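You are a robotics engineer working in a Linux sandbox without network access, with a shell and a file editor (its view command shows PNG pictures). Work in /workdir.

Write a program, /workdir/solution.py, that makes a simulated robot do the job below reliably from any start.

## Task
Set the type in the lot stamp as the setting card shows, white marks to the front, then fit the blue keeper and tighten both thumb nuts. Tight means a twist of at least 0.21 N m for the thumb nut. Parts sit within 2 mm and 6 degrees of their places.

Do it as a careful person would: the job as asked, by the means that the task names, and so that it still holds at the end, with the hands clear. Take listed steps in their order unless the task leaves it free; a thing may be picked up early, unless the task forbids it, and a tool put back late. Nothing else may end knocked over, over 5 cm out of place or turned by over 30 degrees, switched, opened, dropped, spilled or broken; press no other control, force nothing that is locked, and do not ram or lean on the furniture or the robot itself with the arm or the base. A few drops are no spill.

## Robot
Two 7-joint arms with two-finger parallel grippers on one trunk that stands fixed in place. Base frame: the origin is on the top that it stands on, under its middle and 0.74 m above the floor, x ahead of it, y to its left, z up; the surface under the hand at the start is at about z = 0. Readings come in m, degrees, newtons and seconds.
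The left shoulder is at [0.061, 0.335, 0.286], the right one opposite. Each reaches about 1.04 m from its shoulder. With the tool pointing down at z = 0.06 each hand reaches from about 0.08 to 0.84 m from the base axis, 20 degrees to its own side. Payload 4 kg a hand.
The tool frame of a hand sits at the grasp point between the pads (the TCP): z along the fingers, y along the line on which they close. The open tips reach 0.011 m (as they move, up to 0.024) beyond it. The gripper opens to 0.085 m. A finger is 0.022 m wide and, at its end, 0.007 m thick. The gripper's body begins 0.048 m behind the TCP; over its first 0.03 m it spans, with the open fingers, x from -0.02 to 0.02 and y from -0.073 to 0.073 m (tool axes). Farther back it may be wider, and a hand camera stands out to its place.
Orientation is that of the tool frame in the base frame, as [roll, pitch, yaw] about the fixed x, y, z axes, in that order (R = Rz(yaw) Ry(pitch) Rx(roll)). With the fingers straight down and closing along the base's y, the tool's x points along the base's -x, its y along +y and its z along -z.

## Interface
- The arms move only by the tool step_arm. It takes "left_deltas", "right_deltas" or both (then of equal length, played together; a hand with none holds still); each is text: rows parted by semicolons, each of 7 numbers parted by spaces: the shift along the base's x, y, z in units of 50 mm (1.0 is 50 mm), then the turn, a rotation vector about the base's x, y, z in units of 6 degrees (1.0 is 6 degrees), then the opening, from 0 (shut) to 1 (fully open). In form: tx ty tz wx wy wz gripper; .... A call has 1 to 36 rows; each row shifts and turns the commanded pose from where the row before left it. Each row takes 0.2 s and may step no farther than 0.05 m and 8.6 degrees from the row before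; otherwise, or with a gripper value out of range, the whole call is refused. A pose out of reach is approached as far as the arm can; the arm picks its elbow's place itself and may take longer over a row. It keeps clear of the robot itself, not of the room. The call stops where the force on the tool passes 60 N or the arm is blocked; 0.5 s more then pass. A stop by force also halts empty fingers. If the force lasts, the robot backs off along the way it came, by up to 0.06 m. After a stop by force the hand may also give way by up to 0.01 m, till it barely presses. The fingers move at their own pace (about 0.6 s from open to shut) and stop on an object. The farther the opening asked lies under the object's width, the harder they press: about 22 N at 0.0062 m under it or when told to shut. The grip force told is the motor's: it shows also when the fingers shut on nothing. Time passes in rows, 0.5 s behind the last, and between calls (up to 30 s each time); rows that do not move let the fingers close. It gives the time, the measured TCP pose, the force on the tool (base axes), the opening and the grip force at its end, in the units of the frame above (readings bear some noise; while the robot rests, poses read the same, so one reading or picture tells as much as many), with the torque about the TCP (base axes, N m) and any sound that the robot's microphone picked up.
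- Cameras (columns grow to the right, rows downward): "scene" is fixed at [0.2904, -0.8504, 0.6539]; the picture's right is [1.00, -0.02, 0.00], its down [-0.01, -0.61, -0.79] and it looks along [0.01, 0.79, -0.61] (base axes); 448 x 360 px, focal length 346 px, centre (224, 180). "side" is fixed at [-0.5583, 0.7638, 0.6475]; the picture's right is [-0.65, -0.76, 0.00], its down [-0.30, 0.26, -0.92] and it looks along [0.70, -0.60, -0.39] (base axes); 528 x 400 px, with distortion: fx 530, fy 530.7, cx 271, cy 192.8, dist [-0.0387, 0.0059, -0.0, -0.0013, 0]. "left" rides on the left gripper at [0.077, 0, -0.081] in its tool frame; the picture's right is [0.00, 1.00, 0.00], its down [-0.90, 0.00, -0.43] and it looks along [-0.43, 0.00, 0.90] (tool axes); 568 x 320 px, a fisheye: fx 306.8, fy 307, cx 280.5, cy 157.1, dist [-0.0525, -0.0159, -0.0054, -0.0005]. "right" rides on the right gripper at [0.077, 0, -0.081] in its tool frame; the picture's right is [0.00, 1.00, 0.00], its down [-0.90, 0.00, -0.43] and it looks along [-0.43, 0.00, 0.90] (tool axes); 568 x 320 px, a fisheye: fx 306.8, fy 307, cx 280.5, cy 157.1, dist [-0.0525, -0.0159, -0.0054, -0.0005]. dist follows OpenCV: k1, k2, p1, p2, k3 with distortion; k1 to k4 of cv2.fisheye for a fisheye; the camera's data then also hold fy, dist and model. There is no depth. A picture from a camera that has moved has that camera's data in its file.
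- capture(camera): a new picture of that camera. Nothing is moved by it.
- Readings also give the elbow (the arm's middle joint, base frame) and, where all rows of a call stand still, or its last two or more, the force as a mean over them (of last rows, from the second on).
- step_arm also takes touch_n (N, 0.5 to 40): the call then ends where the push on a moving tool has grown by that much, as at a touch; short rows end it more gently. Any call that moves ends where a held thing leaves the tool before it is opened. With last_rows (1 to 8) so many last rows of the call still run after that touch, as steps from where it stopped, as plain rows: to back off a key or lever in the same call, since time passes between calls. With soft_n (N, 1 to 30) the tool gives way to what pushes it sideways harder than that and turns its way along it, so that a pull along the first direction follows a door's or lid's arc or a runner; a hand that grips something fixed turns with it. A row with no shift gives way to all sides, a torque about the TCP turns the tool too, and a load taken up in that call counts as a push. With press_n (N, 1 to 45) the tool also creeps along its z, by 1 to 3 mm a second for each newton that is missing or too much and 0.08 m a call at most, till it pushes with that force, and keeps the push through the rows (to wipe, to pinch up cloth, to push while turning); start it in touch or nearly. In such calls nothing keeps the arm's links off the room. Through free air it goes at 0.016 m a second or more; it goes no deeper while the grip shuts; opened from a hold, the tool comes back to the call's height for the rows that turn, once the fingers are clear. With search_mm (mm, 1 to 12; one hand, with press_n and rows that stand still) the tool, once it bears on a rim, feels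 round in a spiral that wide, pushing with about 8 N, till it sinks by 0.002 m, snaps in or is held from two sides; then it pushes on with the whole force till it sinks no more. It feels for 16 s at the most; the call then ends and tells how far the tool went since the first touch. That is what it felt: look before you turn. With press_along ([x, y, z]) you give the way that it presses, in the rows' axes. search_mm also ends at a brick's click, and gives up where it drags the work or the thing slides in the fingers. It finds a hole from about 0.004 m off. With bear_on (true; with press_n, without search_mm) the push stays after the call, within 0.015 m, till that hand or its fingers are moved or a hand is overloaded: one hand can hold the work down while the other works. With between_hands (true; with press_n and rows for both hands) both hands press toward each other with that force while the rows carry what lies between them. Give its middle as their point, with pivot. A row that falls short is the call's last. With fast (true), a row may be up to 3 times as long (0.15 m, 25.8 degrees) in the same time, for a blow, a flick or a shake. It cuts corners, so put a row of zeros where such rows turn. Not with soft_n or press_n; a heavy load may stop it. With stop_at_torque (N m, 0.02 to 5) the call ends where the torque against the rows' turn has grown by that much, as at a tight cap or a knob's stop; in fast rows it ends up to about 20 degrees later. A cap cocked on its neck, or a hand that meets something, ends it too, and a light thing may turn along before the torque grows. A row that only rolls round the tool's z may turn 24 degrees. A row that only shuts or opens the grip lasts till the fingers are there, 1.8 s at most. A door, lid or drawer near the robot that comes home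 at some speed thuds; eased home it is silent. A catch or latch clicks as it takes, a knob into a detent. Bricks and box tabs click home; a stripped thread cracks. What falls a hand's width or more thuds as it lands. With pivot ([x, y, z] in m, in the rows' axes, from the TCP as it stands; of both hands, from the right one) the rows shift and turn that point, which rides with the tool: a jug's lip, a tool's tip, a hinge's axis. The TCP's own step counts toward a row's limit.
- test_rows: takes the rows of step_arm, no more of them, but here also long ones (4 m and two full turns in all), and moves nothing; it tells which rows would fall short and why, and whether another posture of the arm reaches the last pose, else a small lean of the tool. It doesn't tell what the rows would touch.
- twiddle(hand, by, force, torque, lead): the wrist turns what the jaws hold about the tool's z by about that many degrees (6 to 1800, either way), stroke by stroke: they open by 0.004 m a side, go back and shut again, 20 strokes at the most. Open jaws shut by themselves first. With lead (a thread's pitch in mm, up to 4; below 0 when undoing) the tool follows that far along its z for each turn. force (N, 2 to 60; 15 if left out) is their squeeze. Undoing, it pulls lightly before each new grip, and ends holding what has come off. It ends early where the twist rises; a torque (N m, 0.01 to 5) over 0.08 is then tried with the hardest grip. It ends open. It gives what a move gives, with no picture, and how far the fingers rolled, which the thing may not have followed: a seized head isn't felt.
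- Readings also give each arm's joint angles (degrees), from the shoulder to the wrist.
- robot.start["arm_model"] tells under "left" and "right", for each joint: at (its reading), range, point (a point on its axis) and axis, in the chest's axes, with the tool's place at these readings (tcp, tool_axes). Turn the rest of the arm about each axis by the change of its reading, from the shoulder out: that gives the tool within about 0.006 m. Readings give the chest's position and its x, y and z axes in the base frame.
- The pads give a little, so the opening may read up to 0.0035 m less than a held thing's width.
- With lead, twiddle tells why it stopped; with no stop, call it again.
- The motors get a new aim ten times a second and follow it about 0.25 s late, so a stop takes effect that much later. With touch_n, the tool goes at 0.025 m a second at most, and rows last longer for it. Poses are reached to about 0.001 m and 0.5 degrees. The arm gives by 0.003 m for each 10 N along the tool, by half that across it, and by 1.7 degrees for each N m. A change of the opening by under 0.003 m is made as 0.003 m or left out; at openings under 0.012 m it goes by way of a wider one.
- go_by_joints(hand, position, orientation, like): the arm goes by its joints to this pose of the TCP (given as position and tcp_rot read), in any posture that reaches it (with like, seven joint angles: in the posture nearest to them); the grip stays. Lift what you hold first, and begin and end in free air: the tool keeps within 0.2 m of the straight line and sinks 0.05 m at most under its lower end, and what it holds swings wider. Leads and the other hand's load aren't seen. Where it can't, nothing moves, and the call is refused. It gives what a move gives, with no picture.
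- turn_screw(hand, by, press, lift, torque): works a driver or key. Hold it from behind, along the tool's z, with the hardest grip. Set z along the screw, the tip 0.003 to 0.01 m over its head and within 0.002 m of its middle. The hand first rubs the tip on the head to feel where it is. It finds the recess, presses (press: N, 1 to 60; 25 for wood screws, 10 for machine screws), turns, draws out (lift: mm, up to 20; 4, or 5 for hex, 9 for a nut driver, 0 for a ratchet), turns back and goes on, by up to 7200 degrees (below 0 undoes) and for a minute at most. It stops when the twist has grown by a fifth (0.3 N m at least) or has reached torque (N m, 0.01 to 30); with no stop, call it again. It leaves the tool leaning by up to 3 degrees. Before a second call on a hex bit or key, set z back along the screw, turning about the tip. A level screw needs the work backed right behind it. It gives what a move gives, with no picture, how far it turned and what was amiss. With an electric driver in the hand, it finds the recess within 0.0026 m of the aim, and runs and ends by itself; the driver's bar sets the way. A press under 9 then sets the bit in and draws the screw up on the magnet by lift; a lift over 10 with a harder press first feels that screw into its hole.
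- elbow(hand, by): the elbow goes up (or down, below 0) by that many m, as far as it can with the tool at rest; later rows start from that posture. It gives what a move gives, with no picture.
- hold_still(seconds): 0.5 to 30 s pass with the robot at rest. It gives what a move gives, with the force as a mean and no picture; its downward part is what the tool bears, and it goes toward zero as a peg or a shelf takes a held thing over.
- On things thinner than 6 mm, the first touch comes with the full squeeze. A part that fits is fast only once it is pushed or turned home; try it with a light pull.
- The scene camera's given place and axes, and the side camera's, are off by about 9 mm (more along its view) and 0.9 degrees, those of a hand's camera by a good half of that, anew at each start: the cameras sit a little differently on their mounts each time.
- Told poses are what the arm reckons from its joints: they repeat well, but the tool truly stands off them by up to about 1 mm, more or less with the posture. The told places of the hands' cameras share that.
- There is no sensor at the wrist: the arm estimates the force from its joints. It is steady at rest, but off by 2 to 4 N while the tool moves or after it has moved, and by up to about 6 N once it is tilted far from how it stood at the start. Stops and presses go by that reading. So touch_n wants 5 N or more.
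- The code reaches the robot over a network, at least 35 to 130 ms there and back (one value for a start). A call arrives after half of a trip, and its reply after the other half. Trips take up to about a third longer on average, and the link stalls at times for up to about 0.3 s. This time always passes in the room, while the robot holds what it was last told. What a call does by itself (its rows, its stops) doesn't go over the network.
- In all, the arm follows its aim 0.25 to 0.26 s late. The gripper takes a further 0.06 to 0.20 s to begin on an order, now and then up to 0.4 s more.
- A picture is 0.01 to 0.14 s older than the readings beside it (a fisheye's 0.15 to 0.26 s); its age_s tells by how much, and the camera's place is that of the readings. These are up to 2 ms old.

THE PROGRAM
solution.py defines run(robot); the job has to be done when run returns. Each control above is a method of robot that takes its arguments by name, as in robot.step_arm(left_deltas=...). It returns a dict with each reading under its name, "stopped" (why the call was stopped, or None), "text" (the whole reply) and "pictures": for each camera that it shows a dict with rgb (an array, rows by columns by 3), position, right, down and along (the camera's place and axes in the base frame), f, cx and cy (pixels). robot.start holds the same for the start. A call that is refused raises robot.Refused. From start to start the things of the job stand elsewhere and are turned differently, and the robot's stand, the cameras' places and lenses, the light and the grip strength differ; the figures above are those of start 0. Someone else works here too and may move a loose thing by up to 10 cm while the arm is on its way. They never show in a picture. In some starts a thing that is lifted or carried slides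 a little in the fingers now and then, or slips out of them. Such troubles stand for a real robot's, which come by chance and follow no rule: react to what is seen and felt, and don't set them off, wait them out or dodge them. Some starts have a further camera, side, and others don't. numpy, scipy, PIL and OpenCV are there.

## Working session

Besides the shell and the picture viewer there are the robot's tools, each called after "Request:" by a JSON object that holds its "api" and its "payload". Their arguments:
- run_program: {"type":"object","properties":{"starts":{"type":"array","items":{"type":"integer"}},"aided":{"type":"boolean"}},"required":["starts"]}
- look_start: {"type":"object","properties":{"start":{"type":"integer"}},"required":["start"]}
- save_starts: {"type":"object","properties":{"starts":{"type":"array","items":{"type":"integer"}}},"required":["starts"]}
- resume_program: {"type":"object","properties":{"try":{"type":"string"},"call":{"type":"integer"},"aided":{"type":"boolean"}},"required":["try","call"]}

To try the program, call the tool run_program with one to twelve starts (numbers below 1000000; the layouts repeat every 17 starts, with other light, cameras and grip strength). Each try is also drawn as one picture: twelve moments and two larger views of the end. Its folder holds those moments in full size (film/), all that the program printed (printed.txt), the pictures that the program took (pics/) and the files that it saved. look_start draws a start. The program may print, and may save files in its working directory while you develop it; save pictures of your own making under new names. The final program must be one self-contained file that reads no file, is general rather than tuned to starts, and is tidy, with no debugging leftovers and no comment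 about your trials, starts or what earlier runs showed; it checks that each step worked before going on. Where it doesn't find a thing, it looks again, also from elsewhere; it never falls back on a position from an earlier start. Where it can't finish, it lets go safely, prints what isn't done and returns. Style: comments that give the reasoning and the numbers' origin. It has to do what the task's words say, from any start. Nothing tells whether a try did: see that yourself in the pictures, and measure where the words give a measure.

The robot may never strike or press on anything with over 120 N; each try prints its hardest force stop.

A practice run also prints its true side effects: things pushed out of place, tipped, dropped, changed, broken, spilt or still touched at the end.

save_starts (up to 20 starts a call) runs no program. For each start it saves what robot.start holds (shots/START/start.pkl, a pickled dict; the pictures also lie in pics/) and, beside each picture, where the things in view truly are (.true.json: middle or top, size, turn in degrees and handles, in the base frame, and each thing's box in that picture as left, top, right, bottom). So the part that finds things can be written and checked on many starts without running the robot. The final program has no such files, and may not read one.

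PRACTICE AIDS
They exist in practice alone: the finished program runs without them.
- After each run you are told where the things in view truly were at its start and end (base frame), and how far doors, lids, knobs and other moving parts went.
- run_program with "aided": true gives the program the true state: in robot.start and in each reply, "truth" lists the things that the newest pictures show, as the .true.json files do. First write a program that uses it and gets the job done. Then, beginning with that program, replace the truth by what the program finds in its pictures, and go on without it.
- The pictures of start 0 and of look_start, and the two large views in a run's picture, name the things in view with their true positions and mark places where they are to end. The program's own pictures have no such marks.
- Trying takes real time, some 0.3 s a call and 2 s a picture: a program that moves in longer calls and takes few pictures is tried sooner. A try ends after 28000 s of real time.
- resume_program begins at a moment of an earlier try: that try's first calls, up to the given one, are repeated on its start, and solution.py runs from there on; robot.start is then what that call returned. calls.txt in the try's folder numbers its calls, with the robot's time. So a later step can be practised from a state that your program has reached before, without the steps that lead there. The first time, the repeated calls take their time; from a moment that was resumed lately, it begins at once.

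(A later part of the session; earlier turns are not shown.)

```bash
cd /workdir && cat src/70_job.py && cat ed.py && cat build.sh
```

```text
# --------------------------------------------------------------------------
# Keeping track of the parts
# --------------------------------------------------------------------------

def close_look(room, part, frame):
    """A picture of the place where a part would be at frame; None if there is no taking one."""
    sides = (FRONT, BACK) if part.shape is KEEPER else (RIGHT, FRONT, LEFT, BACK)
    return observe(room, carry(frame, part.shape.middle), 0.2, sides, (0, 15, -15))


def is_at(room, part, frame, view, within, **limits):
    """Whether a view shows the part within so much of a frame; if so, that is noted."""
    last, part.frame = part.frame, frame
    if view and confirm(room, part, view, **limits) and apart(part.frame, frame) < within:
        room.note(part, part.frame)
        return True
    part.frame = last
    return False


def fit_chase(room, frame, view, others=()):
    """The chase's frame by a view, and its support."""
    _, shape, inside = room.chase_looks(frame)
    # Its edges lie close together, so several short searches are safer than a long one.
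    fits = [fit(shape, levelled(frame) @ shift(x, y), [view], loose(0.003, 0.003, yaw=1.5),
                (3, 2, 1.5), [*others, *inside])
            for x, y in itertools.product((0, -0.002, 0.002), repeat=2)]
    return max(fits, key=lambda result: result[1])


def locate_chase(room):
    """From a close picture that has both its ends, which is given back; None if it does not
    show. A look from higher up comes in between if the chase has gone far."""
    strays = [thing for thing in room.things if thing.shape in COLOURS and thing not in room.fitted]
    for distance in (0.24, 0.44, 0.27):
        point = carry(room.chase.frame, (0, 0, CHASE_TOP))
        view = observe(room, point, distance, (FRONT, BACK), (-15, 0, 15))
        if view is None:
            continue
        outline, guesses = room.chase_looks(room.chase.frame)[0], chase_guesses(room, [view])
        guesses += [fit(outline, frame, [view], loose(0.01, 0.01, yaw=3), (10, 6))[0]
                    for frame in guesses]
        frame, support = max((fit_chase(room, guess, view, strays) for guess in guesses),
                             key=lambda result: result[1])
        if support > 0.5:
            room.move_chase(frame)
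            if distance < 0.3:
                return view
    return None


def relocate(room, part):
    """Find a part that has been moved or dropped, searching outward from where it last was."""
    room.forget(part)
    room.overview, last, tried = [], pose(part.middle), []
    shapes = (SPACER, NUT) if part.shape in (SPACER, NUT) else (part.shape,)

    def finder(views):
        # Two pictures are needed to tell how high a thing lies. On top of its like, a part does
        # not show from above, so the last place is a lead in any case.
        leads = [*sightings(room, views, part.shape), (0.15, last)] if len(views) > 1 else []
        leads = [(strength - 0.25 * apart(place, last), place) for strength, place in leads
                 if all(apart(place, other) > 0.012 for other in tried)]
        # A new picture costs less than a close look at a faint lead.
        for _, place in sorted(leads, key=lambda lead: -lead[0])[:2]:
            tried.append(place)
            found = study(room, shapes, place)
            if found and found.shape is part.shape:
                return found
        return None

    x, y, _ = carry(inverse(room.chase.frame), part.middle)
    stations = [(x - 0.05, y - 0.03), (x + 0.05, y + 0.03)]
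    stations += sorted(STATIONS, key=lambda station: np.hypot(station[0] - x, station[1] - y))
    room.note(part, search(room, f"the {part.name} again", finder, stations).frame)
    part.tumbled, part.set_aside = part.shape is TYPE, False


# --------------------------------------------------------------------------
# Taking and setting parts
# --------------------------------------------------------------------------

TOUCH = 6.0     # N; the force reading drifts by up to 4 N on the move
HOME = 10.0     # N with which a part is pushed to the end of its way
STUCK = 15.0    # N: a pull that no loose part needs
LEAD = 0.00125  # of the studs' M8 thread
# N m: a nut that has come down; the 0.21 asked for and a margin; what a strong grip can give.
SNUG, PROOF, FIRM = 0.15, 0.24, 0.35

# A part's final frame in the chase's, and the heights at which its underside meets the rim
# of its seat and at which it comes to rest there; a nut has its thread still to go from that.
Seat = collections.namedtuple("Seat", "name frame rim rest")
SEATS = ([Seat(f"pocket {number}", shift(x, 0, POCKET_FLOOR), CHASE_TOP, POCKET_FLOOR)
          for number, x in enumerate(POCKETS, 1)]
         + [Seat("the keeper", shift(z=BOSS_TOP), STUD_TOP, BOSS_TOP)]
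         + [Seat(f"the {side} thumb nut", shift(x, 0, KEEPER_TOP), STUD_TOP, 0.062)
            for side, x in zip(("left", "right"), STUDS)])


def reach_round(move):
    """Bring the open jaws down round the part."""
    arm, part, (grasp, width) = move.arm, move.part, move.grasp
    arm.grip = width + SLACK
    # A change of posture takes the hand high up, which is no place to risk a slip.
    crossings = arm.crossings(overhead(move.pick), overhead(move.place))
    arm.travel(overhead(move.pick), [move.pick], [[*way, move.place] for way in crossings])
    if not confirm(arm.room, part, arm.look()):
        arm.dead_ends.append(move.pick)
        raise Trouble(f"the {part.name} is not in its place")
    pick = part.frame @ grasp
    tips = carry(pick, [(x, 0, tip_reach(width)) for x in (-PAD_HALF, PAD_HALF)])
    arm.go([drawn_back(pick, part.shape.span(part.frame)[1] - tips[:, 2].min() + 0.006)])
    if arm.feel([pick], TOUCH, 0.003):
        arm.dead_ends.append(pick)
        raise Trouble(f"the fingers met something at the {part.name}")
    # Seen between the fingers, the part's place is free of the arm's own error.
    view = arm.look()
    confirm(arm.room, part, view, (3, 2, 1.5))
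    part.face = face_of(view, part.frame)


def grip(move):
    """Close the jaws on the part that is between them."""
    arm, part, (grasp, width) = move.arm, move.part, move.grasp
    offset, spin = difference(inverse(grasp), inverse(arm.tool) @ part.frame)
    arm.set_grip(0.0)
    # The pads' give makes the opening read up to 3.5 mm short.
    if not -0.0035 < arm.opening - width < 0.0018:
        arm.dead_ends.append(move.pick)
        raise Trouble(f"the fingers did not close on the {part.name}")
    # The jaws centre the part and square it to themselves; the rest stays as it was.
    arm.load, arm.hold = part, advance(inverse(grasp), offset * (1, 0, 1), spin * (0, 1, 0))
    arm.load_width, arm.load_origin = arm.opening, part.frame
    arm.room.forget(part)


def lift(arm):
    """Lift the gripped part clear."""
    if arm.feel([drawn_back(arm.aim, 0.015)], STUCK, 0.004):
        raise Trouble(f"the {arm.load.name} does not come free")
    check_grip(arm)
    arm.go([overhead(arm.aim)], stride=0.015)
    check_grip(arm)


def check_grip(arm):
    # The nut's knurl alone makes a difference of 1.2 mm.
    if abs(arm.opening - arm.load_width) > 0.0015:
        raise Trouble(f"the {arm.load.name} has slipped")


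def sight_load(arm, view):
    """Measure where the held part sits in the fingers."""
    room, part = arm.room, arm.load
    check_grip(arm)
    expected, others = view.tool @ arm.hold, [room.chase, *room.fitted]
    if part.shape is TYPE:
        # Between dark pads and over its own shadow, its edges are too faint to go by.
        frame, score = follow_face(part.face, expected, view)
    else:
        pads = view.tool @ shift(z=tip_reach(arm.opening) - 0.005)
        frame, support = fit(part.shape, expected, [view], loose(0.001, 0.0005, 0, 0, 0.5, 0.5),
                             (3, 2, 1.5), others, pads)
        # As with type, what looks like a marked shift along the pads may be a slide downward.
        if apart(frame, expected) > 0.001 or support < 0.6:
            slid, merit = max((fit(part.shape, shift(z=-slide) @ expected, [view],
                                   loose(0.0001, 0.0005, 0.002, 0, 1, 0.5), (3, 2, 1.5), others,
                                   pads) for slide in np.arange(0, 0.011, 0.002)),
                              key=lambda result: result[1])
            if merit > support - 0.05 and slid[2, 3] < expected[2, 3] - 0.001:
                frame = slid
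        score = likeness(part, frame, [view], others)
    if score < 0.5 or lean(frame) > 6:
        raise Trouble(f"the {part.name} has shifted in the fingers")
    arm.hold = inverse(view.tool) @ frame


def sight_seat(arm, view, seat):
    """Measure the chase in the picture that shows the held part too: that takes out the arm's
    own error. Under the keeper too little of it shows, and a nut has only its stud to go by."""
    room, part = arm.room, arm.load
    if part.shape is NUT:
        offset = find_stud(view, room.chase.frame @ levelled(seat.frame))
        frame = None if offset is None else pose(offset) @ room.chase.frame
    elif part.shape is KEEPER:
        frame = room.chase.frame
    else:
        held = Thing(part.shape, view.tool @ arm.hold)
        frame, support = fit_chase(room, room.chase.frame, view, [held])
        frame = frame if support > 0.4 else None
    if frame is None:
        raise Trouble("the chase is not in its place")
    room.move_chase(frame)


def wiggle(arm, radius):
    """Press lightly while going out to a small circle, twice round it and back in."""
    count = np.arange(25)
    size = np.minimum(1, np.minimum(count / 8, (24 - count) / 3))
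    angle = count * np.pi / 4
    # The hand also turns to and fro, by what moves the keeper's holes half that far.
    path = np.column_stack([np.cos(angle), np.sin(angle), np.zeros((25, 3)),
                            np.sin(0.6 * angle) / (2 * STUDS[1])]) * radius * size[:, None]
    arm.play([*np.diff(path, axis=0), *np.zeros((4, 6))], press_n=8, press_along=[0, 0, -1])


def insert(move, seat):
    """Bring the held part down into its seat."""
    arm, part, room = move.arm, move.part, move.arm.room
    final = inverse(room.chase.frame) @ move.goal

    def target(level):
        return room.chase.frame @ at_height(final, level) @ inverse(arm.hold)

    def is_in():
        check_grip(arm)
        return (arm.tool @ arm.hold)[2, 3] - room.chase.frame[2, 3] < (seat.rim + seat.rest) / 2

    arm.travel(overhead(move.place), [move.place])
    view = arm.look()
    sight_load(arm, view)
    sight_seat(arm, view, seat)
    for radius in (0.0014, 0.0028):
        arm.go([target(seat.rim + 0.004)], stride=0.01)
        view = arm.look()
        sight_load(arm, view)
        if part.shape is not NUT:    # which now hides its stud
            sight_seat(arm, view, seat)
        arm.feel([target(seat.rim + 0.002), target(seat.rest - 0.005)], HOME)
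        if is_in():
            return
        wiggle(arm, radius)
        if is_in():
            arm.feel([shift(z=-0.012) @ arm.tool], HOME)
            return
    raise Trouble(f"the {part.name} does not go into its place")


def let_go(arm, frame):
    arm.room.note(arm.load, frame)
    arm.load = None


def release(arm, frame):
    """Open the jaws and draw them up off the part, which should then rest at frame."""
    let_go(arm, frame)
    arm.set_grip(min(arm.load_width + SLACK + 0.002, FULL_OPENING))
    arm.go([drawn_back(arm.aim, 0.03)], stride=0.008)


def put_down(arm, goal):
    """Put the held part on the bench. It may hang lower in the fingers than is known, by up
    to the 25 mm that the pads cover, so it is carried that much higher, as far as the other arm
    leaves room for that, and lowered by feel."""
    place = goal @ inverse(arm.hold)
    arm.go([drawn_back(arm.aim, max(LOW + 0.025 - arm.aim[2, 3], 0))], stride=0.015, strict=False)
    arm.travel(drawn_back(overhead(place), np.clip(arm.aim[2, 3] - LOW, 0, 0.025)), [place])
    arm.go([drawn_back(place, 0.025)], stride=0.015)
    arm.feel([drawn_back(place, -0.004)], TOUCH)
    release(arm, goal)


def sight_nut(room, nut, view):
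    """Find how far down its stud a nut is; tells whether it is on the stud at all. One view
    cannot tell height from a shift, but turning the nut has centred the jaws on it."""
    others = room.around(nut)
    frame, support = max((fit(NUT, levelled(view.tool, z), [view], loose(0.0005, 0.0005, 0.003),
                              (3, 2, 1.5), others) for z in KEEPER_TOP + np.arange(-2, 6) * 0.002),
                         key=lambda result: result[1])
    if support < 0.5 or likeness(nut, frame, [view], others) < 0.5:
        return False
    nut.frame = at_height(nut.frame, max(frame[2, 3], room.chase.frame[2, 3] + KEEPER_TOP))
    return True


def twist(arm, nut, degrees, torque):
    """Turn the nut that is between the jaws; tells whether it resisted with that torque."""
    stopped = arm.call("twiddle", by=degrees, lead=1000 * LEAD, torque=torque)["stopped"]
    arm.grip = arm.opening
    if stopped and "torque" not in stopped:
        raise Trouble(f"the nut could not be turned: {stopped}")
    if not sight_nut(arm.room, nut, arm.look()):
        raise Trouble("the nut is not on its stud")
    # The hand follows the lead even if the pads slip, so it is brought back to the nut's height.
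    grip_level = (nut.frame @ setting_grasps(NUT)[0].tool)[2, 3]
    arm.go([pointing_down(at_height(arm.aim, grip_level)[:3, 3], arm.aim)], stride=0.003)
    return bool(stopped)


def tighten(arm, nut):
    """Run the nut that is between the jaws down its stud, and make it tight."""
    def to_go():
        return nut.frame[2, 3] - arm.room.chase.frame[2, 3] - KEEPER_TOP

    # A call has time for about 900 degrees.
    if not any(twist(arm, nut, np.clip(360 * to_go() / LEAD, 0, 660) + 240, SNUG)
               for _ in range(8)):
        raise Trouble("the nut does not come down")
    if to_go() > 0.0025:
        raise Trouble("the nut binds before it is down")
    # The torque's reading chatters, so it must stop the turn twice. A weak grip slips on the
    # knurl before that, yet each stroke adds a little; then a lesser torque is the proof.
    firm = 0
    for _ in range(6):
        firm += twist(arm, nut, 60, FIRM)
        if firm == 2:
            break
    if firm < 2 and not any(twist(arm, nut, 60, PROOF) for _ in range(3)):
        raise Trouble("the nut does not get tight")
    arm.go([drawn_back(arm.aim, 0.03)], stride=0.008)


def unload(arm, last_resort):
    """Put down whatever the hand still holds; as a last resort, where it came from."""
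    room, part = arm.room, arm.load
    if part is not None:
        part.frame = arm.tool @ arm.hold
        # Jaws that have lost their hold take a moment to shut.
        arm.load = None
        arm.set_grip(0.0)
        arm.load = part if arm.opening > 0.006 else None
    if arm.load is None:
        if arm.grip == 0:
            arm.set_grip(min(arm.opening + SLACK, FULL_OPENING))
    elif norm((part.frame - arm.load_origin)[:3, 3]) < 0.02:
        # It has barely left its place, and goes back there.
        arm.feel([drawn_back(arm.aim, -0.02)], TOUCH)
        release(arm, arm.load_origin)
    elif last_resort:
        put_down(arm, arm.load_origin)
    else:
        arm.go([overhead(arm.aim, 0)], stride=0.01, strict=False)
        part.frame = arm.tool @ arm.hold
        grasp = Grasp(inverse(arm.hold), arm.opening)
        # An upright part is stood on the bench; any other gets back the attitude that it had.
        stance = on_bench(part.shape, np.eye(4) if lean(part.frame) < 10 else arm.load_origin)
        move = cheapest([Move(arm, part, grasp, spot @ stance, rank / 20)
                         for rank, spot in enumerate(free_spots(room, part))])
        if move is None:
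            raise Trouble(f"there is no place to put the {part.name} down")
        put_down(arm, move.goal)


def free_hand(arm):
    """Get the hand empty and clear of the bench."""
    # A part that has slipped once may well fall while it is being put down.
    for last_resort in (False, False, False, True):
        try:
            unload(arm, last_resort)
            arm.go([overhead(arm.aim, 0)], stride=0.01, strict=False)
            return
        except Trouble as trouble:
            print(f"While freeing the hand: {trouble}.")
    raise Trouble("the hand cannot be freed")


# --------------------------------------------------------------------------
# The job
# --------------------------------------------------------------------------

def next_move(room, part, seat):
    """The best move towards its seat for a part, and the planner that found it."""
    rises, ready = can_rise(room, part), lean(part.frame) < 10 and not part.tumbled
    for planner, applies in (direct_move, rises and ready), (detour, rises), (drag, True):
        move = applies and planner(room, part, room.chase.frame @ seat.frame)
        if move:
            return move, planner
    # Ways that have failed get another chance.
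    for arm in room.arms:
        arm.dead_ends = []
    raise Trouble(f"there is no way to take the {part.name}")


def advance_part(room, part, seat):
    """Make one move with a part; tells whether it is then fitted."""
    if part.shape is KEEPER:
        locate_chase(room)
    if part.tumbled and lean(part.frame) < 10:
        views = []
        find_front(room, part, views)
        if views and resemblance(part.glyph, part.frame, views) < 0.5:
            relocate(room, part)
    move, planner = next_move(room, part, seat)
    arm = move.arm
    on_stud = planner is direct_move and part.shape is NUT and apart(part.frame, move.goal) < 0.006
    reach_round(move)
    if on_stud:
        tighten(arm, part)
        return True
    grip(move)
    if planner is drag:
        start = arm.tool
        arm.feel([move.place @ inverse(move.pick) @ arm.aim], HOME, 0.004)
        check_grip(arm)
        release(arm, pose((arm.tool - start)[:3, 3] * (1, 1, 0)) @ part.frame)
        return False
    lift(arm)
    if planner is detour:
        put_down(arm, move.goal)
        part.set_aside = True
        return False
    insert(move, seat)
    if part.shape is NUT:
        let_go(arm, room.chase.frame @ at_height(seat.frame, seat.rest))
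        tighten(arm, part)
        return True
    release(arm, room.chase.frame @ seat.frame)
    if not confirm(room, part, arm.look(), (3, 2, 1.5), loose(0.0005, 0.0005, yaw=0.5)):
        raise Trouble(f"the {part.name} is not in its seat")
    return True


def is_seated(room, part, seat):
    """Whether a new picture shows the part in its seat, or a nut anywhere on its thread."""
    view = close_look(room, part, room.chase.frame @ seat.frame)
    if view is None:
        return False
    # From one posture of the arm to another, things seem to shift by up to 3 mm. So the chase
    # is measured in the same picture, unless the keeper may be hiding it.
    if part.shape is KEEPER:
        return is_at(room, part, room.chase.frame @ seat.frame, view, 0.005)
    frame, support = fit_chase(room, room.chase.frame, view,
                               [Thing(part.shape, room.chase.frame @ seat.frame)])
    room.move_chase(frame if support > 0.4 else room.chase.frame)
    heights, rise = ((0.002, 0.006), 0.004) if part.shape is NUT else ((0,), 0)
    return any(is_at(room, part, shift(z=z) @ room.chase.frame @ seat.frame, view, 0.002,
                     spread=loose(0.0007, 0.0007, rise, yaw=1)) for z in heights)


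def recover(room, part, seat, origin):
    """After a failure: free the hand and find the part; tells whether it is then fitted."""
    free_hand(room.worker)
    locate_chase(room)
    if apart(part.frame, room.chase.frame @ seat.frame) < 0.03 and is_seated(room, part, seat):
        return part.shape is not NUT    # which has still to be tightened
    # A part that stood upright may still do so; any other pose is better found afresh.
    last = part.frame if part in room.things else origin
    if (apart(part.frame, last) > 0.03 or lean(last) > 10
            or not is_at(room, part, last, close_look(room, part, last), 0.01, least=0.65)):
        relocate(room, part)
    return False


def install(room, part, seat):
    """Get a part into its seat, by way of the bench if it needs a new grasp."""
    for arm in room.arms:
        arm.dead_ends = []
    # A part that falls over takes three moves to set, and may fall again in any of them.
    for _ in range(30):
        origin = part.frame
        try:
            fitted = advance_part(room, part, seat)
        except Trouble as trouble:
            print(f"Trying again for {seat.name}: {trouble}.")
            fitted = recover(room, part, seat, origin)
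        if fitted:
            room.fitted[part] = seat.frame
            room.move_chase(room.chase.frame)
            return
    raise Trouble(f"the {part.name} could not be fitted")


def check_row(room):
    """Every piece must show its sign, and its white mark must be to the front."""
    def is_right(part):
        return likeness(part, part.frame, views, [room.chase]) > 0.4 and (
            part.shape is SPACER or marking(part.frame, views, [room.chase]) > 0)

    views = [locate_chase(room)]
    if views[0] is None:
        raise Trouble("cannot find the chase again")
    for part, seat in zip(room.fitted, SEATS):
        if not is_right(part):
            views += filter(None, [look_at_front(room, part.frame)])
            if not is_right(part):
                raise Trouble(f"{seat.name} does not show what the card asks for")


def run(robot):
    room = Room(robot)
    try:
        for part, seat in zip(survey(room), SEATS):
            if part.shape is KEEPER:
                check_row(room)
            install(room, part, seat)
        print("The stamp is set, the keeper is on and both nuts are tight.")
    except Trouble as trouble:
        left = ", ".join(seat.name for seat in SEATS[len(room.fitted):])
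        print(f"Stopped, because {trouble}. Not done: {left}.")
    for arm in room.arms:
        try:
            free_hand(arm)
            arm.go([at_height(arm.aim, max(arm.aim[2, 3], 0.18))], strict=False)
        except Trouble as trouble:
            print(f"The {arm.name} hand is not clear: {trouble}.")
def sub(path,a,b,n=1):
    s=open(path).read(); assert s.count(a)>=1,(path,a); open(path,'w').write(s.replace(a,b) if n==0 else s.replace(a,b,n))
def cut(path,a,b,new):
    s=open(path).read(); i=s.index(a); j=len(s) if b is None else s.index(b,i+1); open(path,'w').write(s[:i]+new+s[j:])
G,V,A,R,S,P,J=['src/'+x+'.py' for x in('10_geometry','20_vision','30_arm','40_room','50_survey','60_grasp','70_job')]
#!/bin/bash
cd /workdir; cat src/*.py > solution.py
if [ -n "$1" ]; then cat dev/log.py "$@" >> solution.py; fi
cat src/*.py > sol.py
python3 -c "import ast;ast.parse(open('solution.py').read())"
```

```bash
cd /workdir && cat src/00_head.py src/10_geometry.py src/40_room.py
```

```text
"""Set the lot stamp: type and spacers as the card shows, then keeper and thumb nuts."""

import collections
import functools
import heapq
import itertools

import cv2
import numpy as np
from numpy.linalg import norm
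from scipy.optimize import linear_sum_assignment
from scipy.spatial.transform import Rotation


class Trouble(Exception):
    """A step did not work; the caller may try another way."""


# --------------------------------------------------------------------------
# Poses: 4 x 4 matrices, lengths in metres, angles in degrees
# --------------------------------------------------------------------------

X, Y, Z = np.eye(3)


def pose(position=(0, 0, 0), rotation=np.eye(3)):
    result = np.eye(4)
    result[:3, :3], result[:3, 3] = rotation, position
    return result


def shift(x=0.0, y=0.0, z=0.0):
    return pose((x, y, z))


def rotation_of(vector):
    return cv2.Rodrigues(np.asarray(vector, float))[0]


def turn(axis, degrees):
    return pose(rotation=rotation_of(np.radians(degrees) * np.asarray(axis, float)))


def nudge(six):
    """The pose made of a shift and a rotation vector (radians)."""
    return pose(six[:3], rotation_of(six[3:6]))


def inverse(frame):
    return pose(-frame[:3, 3] @ frame[:3, :3], frame[:3, :3].T)


def carry(frame, points):
    """Points given in a frame, expressed in that frame's parent."""
    return np.asarray(points, float) @ frame[:3, :3].T + frame[:3, 3]


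def difference(start, end):
    """Shift and rotation vector, in the parent's axes, that lead from start to end."""
    spin = Rotation.from_matrix(end[:3, :3] @ start[:3, :3].T).as_rotvec()
    return end[:3, 3] - start[:3, 3], spin


def advance(start, move, spin):
    return pose(start[:3, 3] + move, rotation_of(spin) @ start[:3, :3])


def between(start, end, stride, swing):
    """Poses on the straight way to end, at most stride metres and swing degrees apart."""
    move, spin = difference(start, end)
    count = int(np.ceil(max(norm(move) / stride, np.degrees(norm(spin)) / swing, 1e-6)))
    return [advance(start, move * k / count, spin * k / count) for k in range(1, count + 1)]


def levelled(frame, z=0.0):
    """The upright pose at height z with this frame's place and heading."""
    return flat(*frame[:2, 3], heading(frame), z)


def at_height(frame, z):
    return shift(z=z - frame[2, 3]) @ frame


def heading(frame):
    return np.degrees(np.arctan2(frame[1, 0], frame[0, 0]))


def lean(frame):
    """Angle between a frame's z and the vertical."""
    return np.degrees(np.arccos(np.clip(frame[2, 2], -1, 1)))


def flat(x, y, yaw=0.0, z=0.0):
    return shift(x, y, z) @ turn(Z, yaw)


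def apart(one, other):
    """The distance between two frames as seen from above."""
    return norm(one[:2, 3] - other[:2, 3])


# Turns an upright frame into a tool that points down, its camera on the +x side.
DOWN = turn(X, 180)


class Shape:
    """A rigid thing: solids that collide and hide, and edges that pictures show."""

    def __init__(self, boxes=(), posts=(), lines=(), rings=(), spacing=0.003):
        """boxes: (low corner, high corner); posts: upright cylinders (x, y, radius,
        bottom, top); lines: (end, end); rings: level circles (x, y, z, radius)."""
        self.boxes = [(np.array(low, float), np.array(high, float)) for low, high in boxes]
        self.posts = list(posts)
        points, tangents = [np.zeros((0, 3))], [np.zeros((0, 3))]
        for a, b in lines:
            a, b = np.array(a, float), np.array(b, float)
            length = norm(b - a)
            # Stay off the corners, where two edges blur into one another.
            end = min(0.0015 / length, 0.5)
            steps = np.linspace(end, 1 - end, max(1, round(length / spacing)))
            points.append(a + steps[:, None] * (b - a))
            tangents.append(np.tile((b - a) / length, (len(steps), 1)))
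        for x, y, z, radius in rings:
            angle = np.linspace(0, 2 * np.pi, max(12, round(6.3 * radius / spacing)), False)
            cos, sin = np.cos(angle), np.sin(angle)
            points.append(np.column_stack([x + radius * cos, y + radius * sin, z + 0 * cos]))
            tangents.append(np.column_stack([-sin, cos, 0 * cos]))
        self.points, self.tangents = np.vstack(points), np.vstack(tangents)
        self.hulls = self.solids()
        self.corners = np.vstack(self.hulls)
        self.middle = (self.corners.min(0) + self.corners.max(0)) / 2
        self.radius = norm(self.corners - self.middle, axis=1).max()

    def core(self):
        """Points that lie over 2.5 mm deep inside the solids."""
        low, high = self.corners.min(0) + 0.003, self.corners.max(0) - 0.003
        grid = np.array(list(itertools.product(*map(np.arange, low, high, [0.0035] * 3))))
        return grid[self.distance(grid) < -0.0025]

    def span(self, frame):
        """The lowest and the highest level that the shape reaches at frame."""
        levels = carry(frame, self.corners)[:, 2]
        return levels.min(), levels.max()

    def distance(self, points):
        """Signed distance of points (own frame) from the solids."""
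        best = np.full(points.shape[:-1], np.inf)
        gaps = [np.maximum(low - points, points - high) for low, high in self.boxes]
        for x, y, radius, bottom, top in self.posts:
            outward = np.hypot(points[..., 0] - x, points[..., 1] - y) - radius
            upward = np.maximum(bottom - points[..., 2], points[..., 2] - top)
            gaps.append(np.stack([outward, upward], -1))
        for gap in gaps:
            outside = norm(np.maximum(gap, 0), axis=-1)
            best = np.minimum(best, outside + np.minimum(gap.max(-1), 0))
        return best

    def hides(self, eye, points, grow):
        """Which points (own frame) lie behind the solids, grown by so much, seen from eye."""
        ray = points - eye + 1e-12
        hidden = np.zeros(len(points), bool)
        for low, high in self.boxes:
            a, b = (low - grow - eye) / ray, (high + grow - eye) / ray
            enter, leave = np.minimum(a, b).max(1), np.maximum(a, b).min(1)
            hidden |= (enter < leave) & (enter < 1) & (leave > 0)
        for x, y, radius, bottom, top in self.posts:
            offset = eye[:2] - (x, y)
            square = (ray[:, :2] ** 2).sum(1)
            middle = -(ray[:, :2] @ offset) / square
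            half = np.sqrt(np.maximum(
                middle ** 2 - (offset @ offset - (radius + grow) ** 2) / square, 0))
            a, b = (bottom - grow - eye[2]) / ray[:, 2], (top + grow - eye[2]) / ray[:, 2]
            enter = np.maximum(middle - half, np.minimum(a, b))
            leave = np.minimum(middle + half, np.maximum(a, b))
            hidden |= (enter < leave) & (enter < 1) & (leave > 0)
        return hidden

    def solids(self):
        """For each solid, points whose convex hull it is."""
        circle = np.linspace(0, 2 * np.pi, 16, False)
        return ([np.array(list(itertools.product(*zip(low, high)))) for low, high in self.boxes]
                + [np.array([(x + radius * np.cos(a), y + radius * np.sin(a), z)
                             for a in circle for z in (bottom, top)])
                   for x, y, radius, bottom, top in self.posts])


def block(length, width, bottom, top, x=0.0, y=0.0):
    return (x - length / 2, y - width / 2, bottom), (x + length / 2, y + width / 2, top)


def rectangle(length, width, z, x=0.0, y=0.0):
    corners = [(x + a * length / 2, y + b * width / 2, z)
               for a, b in ((-1, -1), (1, -1), (1, 1), (-1, 1))]
    return list(zip(corners, corners[1:] + corners[:1]))


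# --------------------------------------------------------------------------
# The parts. Their sizes were measured by fitting these outlines to hand-camera
# pictures. Each frame has its origin under the part's middle, x along the row
# of type from pocket 1 to pocket 12, y to the back and z up.
# --------------------------------------------------------------------------

CHASE_TOP, BOSS_TOP, STUD_TOP, POCKET_FLOOR = 0.0326, 0.046, 0.066, 0.020
POCKETS = (np.arange(12) - 5.5) * 0.017
STUDS = (-0.122, 0.122)
CHASE_SOLIDS = dict(
    boxes=[block(0.280, 0.056, 0, CHASE_TOP)],
    posts=[post for x in STUDS
           for post in ((x, 0, 0.0125, 0, BOSS_TOP), (x, 0, 0.004, 0, STUD_TOP))])
CHASE_OUTLINE = Shape(**CHASE_SOLIDS, lines=rectangle(0.280, 0.056, CHASE_TOP), spacing=0.004)
FULL_CHASE = Shape(**CHASE_SOLIDS, lines=rectangle(0.280, 0.056, CHASE_TOP),
                   rings=[(x, 0, *ring) for x in STUDS
                          for ring in ((BOSS_TOP, 0.0125), (STUD_TOP, 0.004))])
CHASE = Shape(
    **CHASE_SOLIDS,
    lines=rectangle(0.280, 0.056, CHASE_TOP)
    + [line for x in POCKETS for line in rectangle(0.0148, 0.0208, CHASE_TOP, x)],
    rings=[(x, 0, BOSS_TOP, 0.0125) for x in STUDS])

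SHANK = (0.014, 0.020, 0.026)       # of type and spacers: along the row, across it, height
HEAD_WIDTH = 0.015


def slug(height):
    """A piece of type or a spacer: a shank with two shoulders and a narrower head."""
    thick, wide, shoulder = SHANK
    half = [(wide / 2, 0), (wide / 2, shoulder), (HEAD_WIDTH / 2, shoulder),
            (HEAD_WIDTH / 2, height)]
    profile = half + [(-y, z) for y, z in half[::-1]]
    lines = [((-thick / 2, y, z), (thick / 2, y, z)) for y, z in profile]
    lines += [((x, *a), (x, *b)) for a, b in zip(profile, profile[1:] + profile[:1])
              for x in (-thick / 2, thick / 2)]
    return Shape([block(thick, wide, 0, shoulder), block(thick, HEAD_WIDTH, 0, height)],
                 lines=lines, spacing=0.0015)


TYPE_HEIGHT, SPACER_HEIGHT = 0.038, 0.034
TYPE, SPACER = slug(TYPE_HEIGHT), slug(SPACER_HEIGHT)

HOLDER_FLOOR, HOLDER_TOP = 0.008, 0.016
HOLDER_SEATS = (np.arange(5) - 2) * 0.042
HOLDER = Shape([block(0.206, 0.040, 0, HOLDER_TOP)], spacing=0.004,
               lines=rectangle(0.206, 0.040, HOLDER_TOP) + rectangle(0.206, 0.040, 0))

KEEPER_WIDTH, KEEPER_THICK = 0.044, 0.008
KEEPER_TOP = BOSS_TOP + KEEPER_THICK


def plate(bottom):
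    """The keeper: a bar with a slot for the heads of the type and a hole for each stud."""
    top = bottom + KEEPER_THICK
    return Shape([block(0.276, 0.0135, bottom, top, y=y) for y in (-0.01525, 0.01525)]
                 + [block(0.0345, KEEPER_WIDTH, bottom, top, x=x) for x in (-0.12075, 0.12075)],
                 lines=[line for z in (bottom, top) for line
                        in rectangle(0.276, KEEPER_WIDTH, z) + rectangle(0.207, 0.017, z)],
                 rings=[(x, 0, top, 0.0052) for x in STUDS])


KEEPER, COVERED_CHASE = plate(0), plate(BOSS_TOP)

# What shows of a stud once the keeper is on: its end, and the hole that it comes out of.
STUD_END = Shape(posts=[(0, 0, 0.004, KEEPER_TOP, STUD_TOP - 0.0004),
                        (0, 0, 0.005, KEEPER_TOP, KEEPER_TOP)])

# The nut is a knurled disc on a collar, and takes to the thread only with the collar down.
NUT_WIDTH, NUT_HEIGHT, COLLAR = 0.028, 0.016, 0.004
NUT = Shape(posts=[(0, 0, NUT_WIDTH / 2, COLLAR, NUT_HEIGHT), (0, 0, 0.008, 0, NUT_HEIGHT)],
            rings=[(0, 0, *ring) for ring in (
                (0, 0.0044), (0, 0.008), (COLLAR, 0.008), (COLLAR, 0.0134),
                (NUT_HEIGHT, 0.0134), (NUT_HEIGHT, 0.0049))], spacing=0.002)
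UPTURNED = shift(z=NUT_HEIGHT) @ turn(X, 180)

# The heights at which a part can rest flat: bench, holder, chase and the tops of set type.
LEVELS = np.array([0, HOLDER_FLOOR, HOLDER_TOP, POCKET_FLOOR, CHASE_TOP, BOSS_TOP,
                   KEEPER_TOP, POCKET_FLOOR + TYPE_HEIGHT + 0.001])

# The card leans back by 30 degrees. Its frame has its origin in the middle of the lower
# edge, y up the sheet and z out of it; the solid takes in the prop behind it.
CARD_STANCE = shift(z=0.0057) @ turn(X, 60)
CELLS, CELL_SIZE = (np.arange(12) - 5.5) * 0.0327, (0.0305, 0.044)
FRONT_ROW, MIRRORED_ROW = 0.081, 0.177
CARD = Shape([block(0.420, 0.306, -0.17, 0, y=0.147)], spacing=0.008,
             lines=rectangle(0.420, 0.300, 0, y=0.150)
             + [line for x, y in itertools.product(CELLS, (FRONT_ROW, MIRRORED_ROW))
                for line in rectangle(*CELL_SIZE, 0, x, y)])


class Thing:
    """A shape at a pose in the base frame."""

    def __init__(self, shape, frame, name=""):
        self.shape, self.frame, self.name = shape, frame, name
        self.glyph = None       # of a piece of type: its sign, as the card prints it,
        self.face = None        # its face, as seen between the fingers,
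        self.tumbled = False    # and whether its front has yet to be found
        self.set_aside = False  # whether it has been put on a free spot for a better grasp

    @property
    def middle(self):
        return carry(self.frame, self.shape.middle)

    def distance(self, points):
        return self.shape.distance(carry(inverse(self.frame), points))

    def hides(self, eye, points, grow):
        back = inverse(self.frame)
        return self.shape.hides(carry(back, eye), carry(back, points), grow)


# --------------------------------------------------------------------------
# The gripper, in its tool frame
# --------------------------------------------------------------------------

FULL_OPENING = 0.085


def tip_reach(opening):
    """How far the fingertips reach past the TCP: 11 mm when open, 24 mm when shut,
    on the arc of a 62 mm link."""
    return 0.024 - 0.062 + np.sqrt(0.062 ** 2 - (opening / 2 - 0.0045) ** 2)


def finger_boxes(opening):
    """Pad, finger back and linkage on either side, as (low corner, high corner)."""
    tip, gap = tip_reach(opening), opening / 2
    one_side = [((-0.011, gap, tip - 0.038), (0.011, gap + 0.007, tip)),
                ((-0.008, gap + 0.004, tip - 0.040), (0.008, gap + 0.014, tip - 0.012)),
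                ((-0.018, gap, -0.060), (0.018, gap + 0.036, tip - 0.034))]
    return one_side + [((low[0], -high[1], low[2]), (high[0], -low[1], high[2]))
                       for low, high in one_side]


def box_points(low, high, spacing):
    """Points all over a box's surface."""
    axes = [np.linspace(a, b, int(np.ceil((b - a) / spacing)) + 1) for a, b in zip(low, high)]
    grid = np.array(list(itertools.product(*axes)))
    return grid[(np.isclose(grid, low) | np.isclose(grid, high)).any(1)]


# The rest of the hand, as the side camera shows it, with about 5 mm to spare: knuckle
# housing, camera block, cable block, the wrist's own camera and the wrist.
HAND_BODY = np.vstack(
    [box_points(low, high, 0.013) for low, high in (
        ((-0.025, -0.065, -0.080), (0.025, 0.065, -0.045)),
        ((0.050, -0.025, -0.122), (0.107, 0.025, -0.072)),
        ((-0.063, -0.020, -0.125), (-0.040, 0.020, -0.070)),
        ((0.040, -0.050, -0.175), (0.085, 0.050, -0.135)))]
    + [[(0.048 * np.cos(a), 0.048 * np.sin(a), z) for a in np.linspace(0, 2 * np.pi, 20, False)]
       for z in np.r_[-0.31:-0.2:0.03, -0.19:-0.07:0.014]])


@functools.lru_cache
def hand_points(opening):
    """Points over the whole hand; close together on the pads, which work in tight places."""
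    boxes = finger_boxes(opening)
    return np.vstack([box_points(low, high, spacing)
                      for (low, high), spacing in zip(boxes, (0.0056, 0.008, 0.013) * 2)]
                     + [HAND_BODY])


# --------------------------------------------------------------------------
# What is known of the bench
# --------------------------------------------------------------------------

class Room:
    def __init__(self, robot):
        self.robot, self.readings = robot, dict(robot.start)
        self.walls = []         # tall things that the arm's links must miss too
        self.things = []        # the parts on the bench
        self.chase = None
        self.fitted = {}        # the parts that are in the stamp, with their frames in its frame
        self.overview = []      # pictures from high up
        self.worker = None      # the arm that moved last
        self.arms = [Arm(self, "left"), Arm(self, "right")]
        # As the hand cameras show it: a plate on a pedestal, a mast that leans back from
        # that, and the columns that the arms stand on.
        self.trunk = Thing(Shape(
            [((-0.12, -0.03, 0.088), (0.075, 0.03, 0.109)),
             ((-0.3, -0.025, 0.1), (0.03, 0.025, 0.8))],
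            [(0, 0, 0.049, 0, 0.09)] + [(*arm.foot[:2], 0.052, 0, 0.29) for arm in self.arms]),
            np.eye(4))

    def ask(self, control, **arguments):
        """Call the robot and keep its newest readings."""
        try:
            reply = getattr(self.robot, control)(**arguments)
        except self.robot.Refused as refusal:
            raise Trouble(f"{control} was refused: {refusal}") from None
        self.readings.update(reply)
        return reply

    @property
    def hands(self):
        """The arms that can be used, the one at work first."""
        arms = [arm for arm in self.arms if arm.calibrated] or self.arms
        return sorted(arms, key=lambda arm: arm is not self.worker)

    def forget(self, part):
        self.things = [thing for thing in self.things if thing is not part]

    def note(self, part, frame):
        """The part is at rest there."""
        self.forget(part)
        part.frame = frame
        self.things.append(part)

    def chase_looks(self, frame):
        """The chase's outline, its finer edges and what hides them, if it is at frame.
        Once the row is full its pockets mislead, and once the keeper is on, that is what shows."""
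        inside = [Thing(part.shape, frame @ local) for part, local in self.fitted.items()
                  if part.shape is not KEEPER]
        if len(self.fitted) > len(POCKETS):
            return COVERED_CHASE, COVERED_CHASE, inside
        return CHASE_OUTLINE, CHASE if len(inside) < len(POCKETS) else FULL_CHASE, inside

    def move_chase(self, frame):
        """The chase stands loose, and what is fitted goes with it."""
        self.chase.frame = frame
        for part, local in self.fitted.items():
            part.frame = frame @ local

    @property
    def obstacles(self):
        return [self.trunk, *self.walls, *self.things]

    def around(self, part):
        """The things that are near enough to hide some of a part."""
        return [thing for thing in self.obstacles
                if thing is not part and thing.distance(part.middle) < 0.15]

    def clearance(self, points, ignore=()):
        """The least distance of the points from the bench and what stands on it."""
        points = points.reshape(-1, 3)
        # The bench is level and flat, so a millimetre and a half over it is as good as five.
        lowest = points[:, 2].min()
        least = lowest + 0.0036 if lowest > 0.0014 else 0.0
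        least = min(least, self.trunk.distance(points).min() - 0.012)
        for wall in self.walls:
            least = min(least, wall.distance(points).min() - 0.003)
        low = points[points[:, 2] < STUD_TOP + 0.04]
        for thing in self.things:
            near = low[norm(low[:, :2] - thing.middle[:2], axis=1) < thing.shape.radius + 0.04]
            if len(near) and thing not in ignore:
                least = min(least, thing.distance(near).min())
        return least
```

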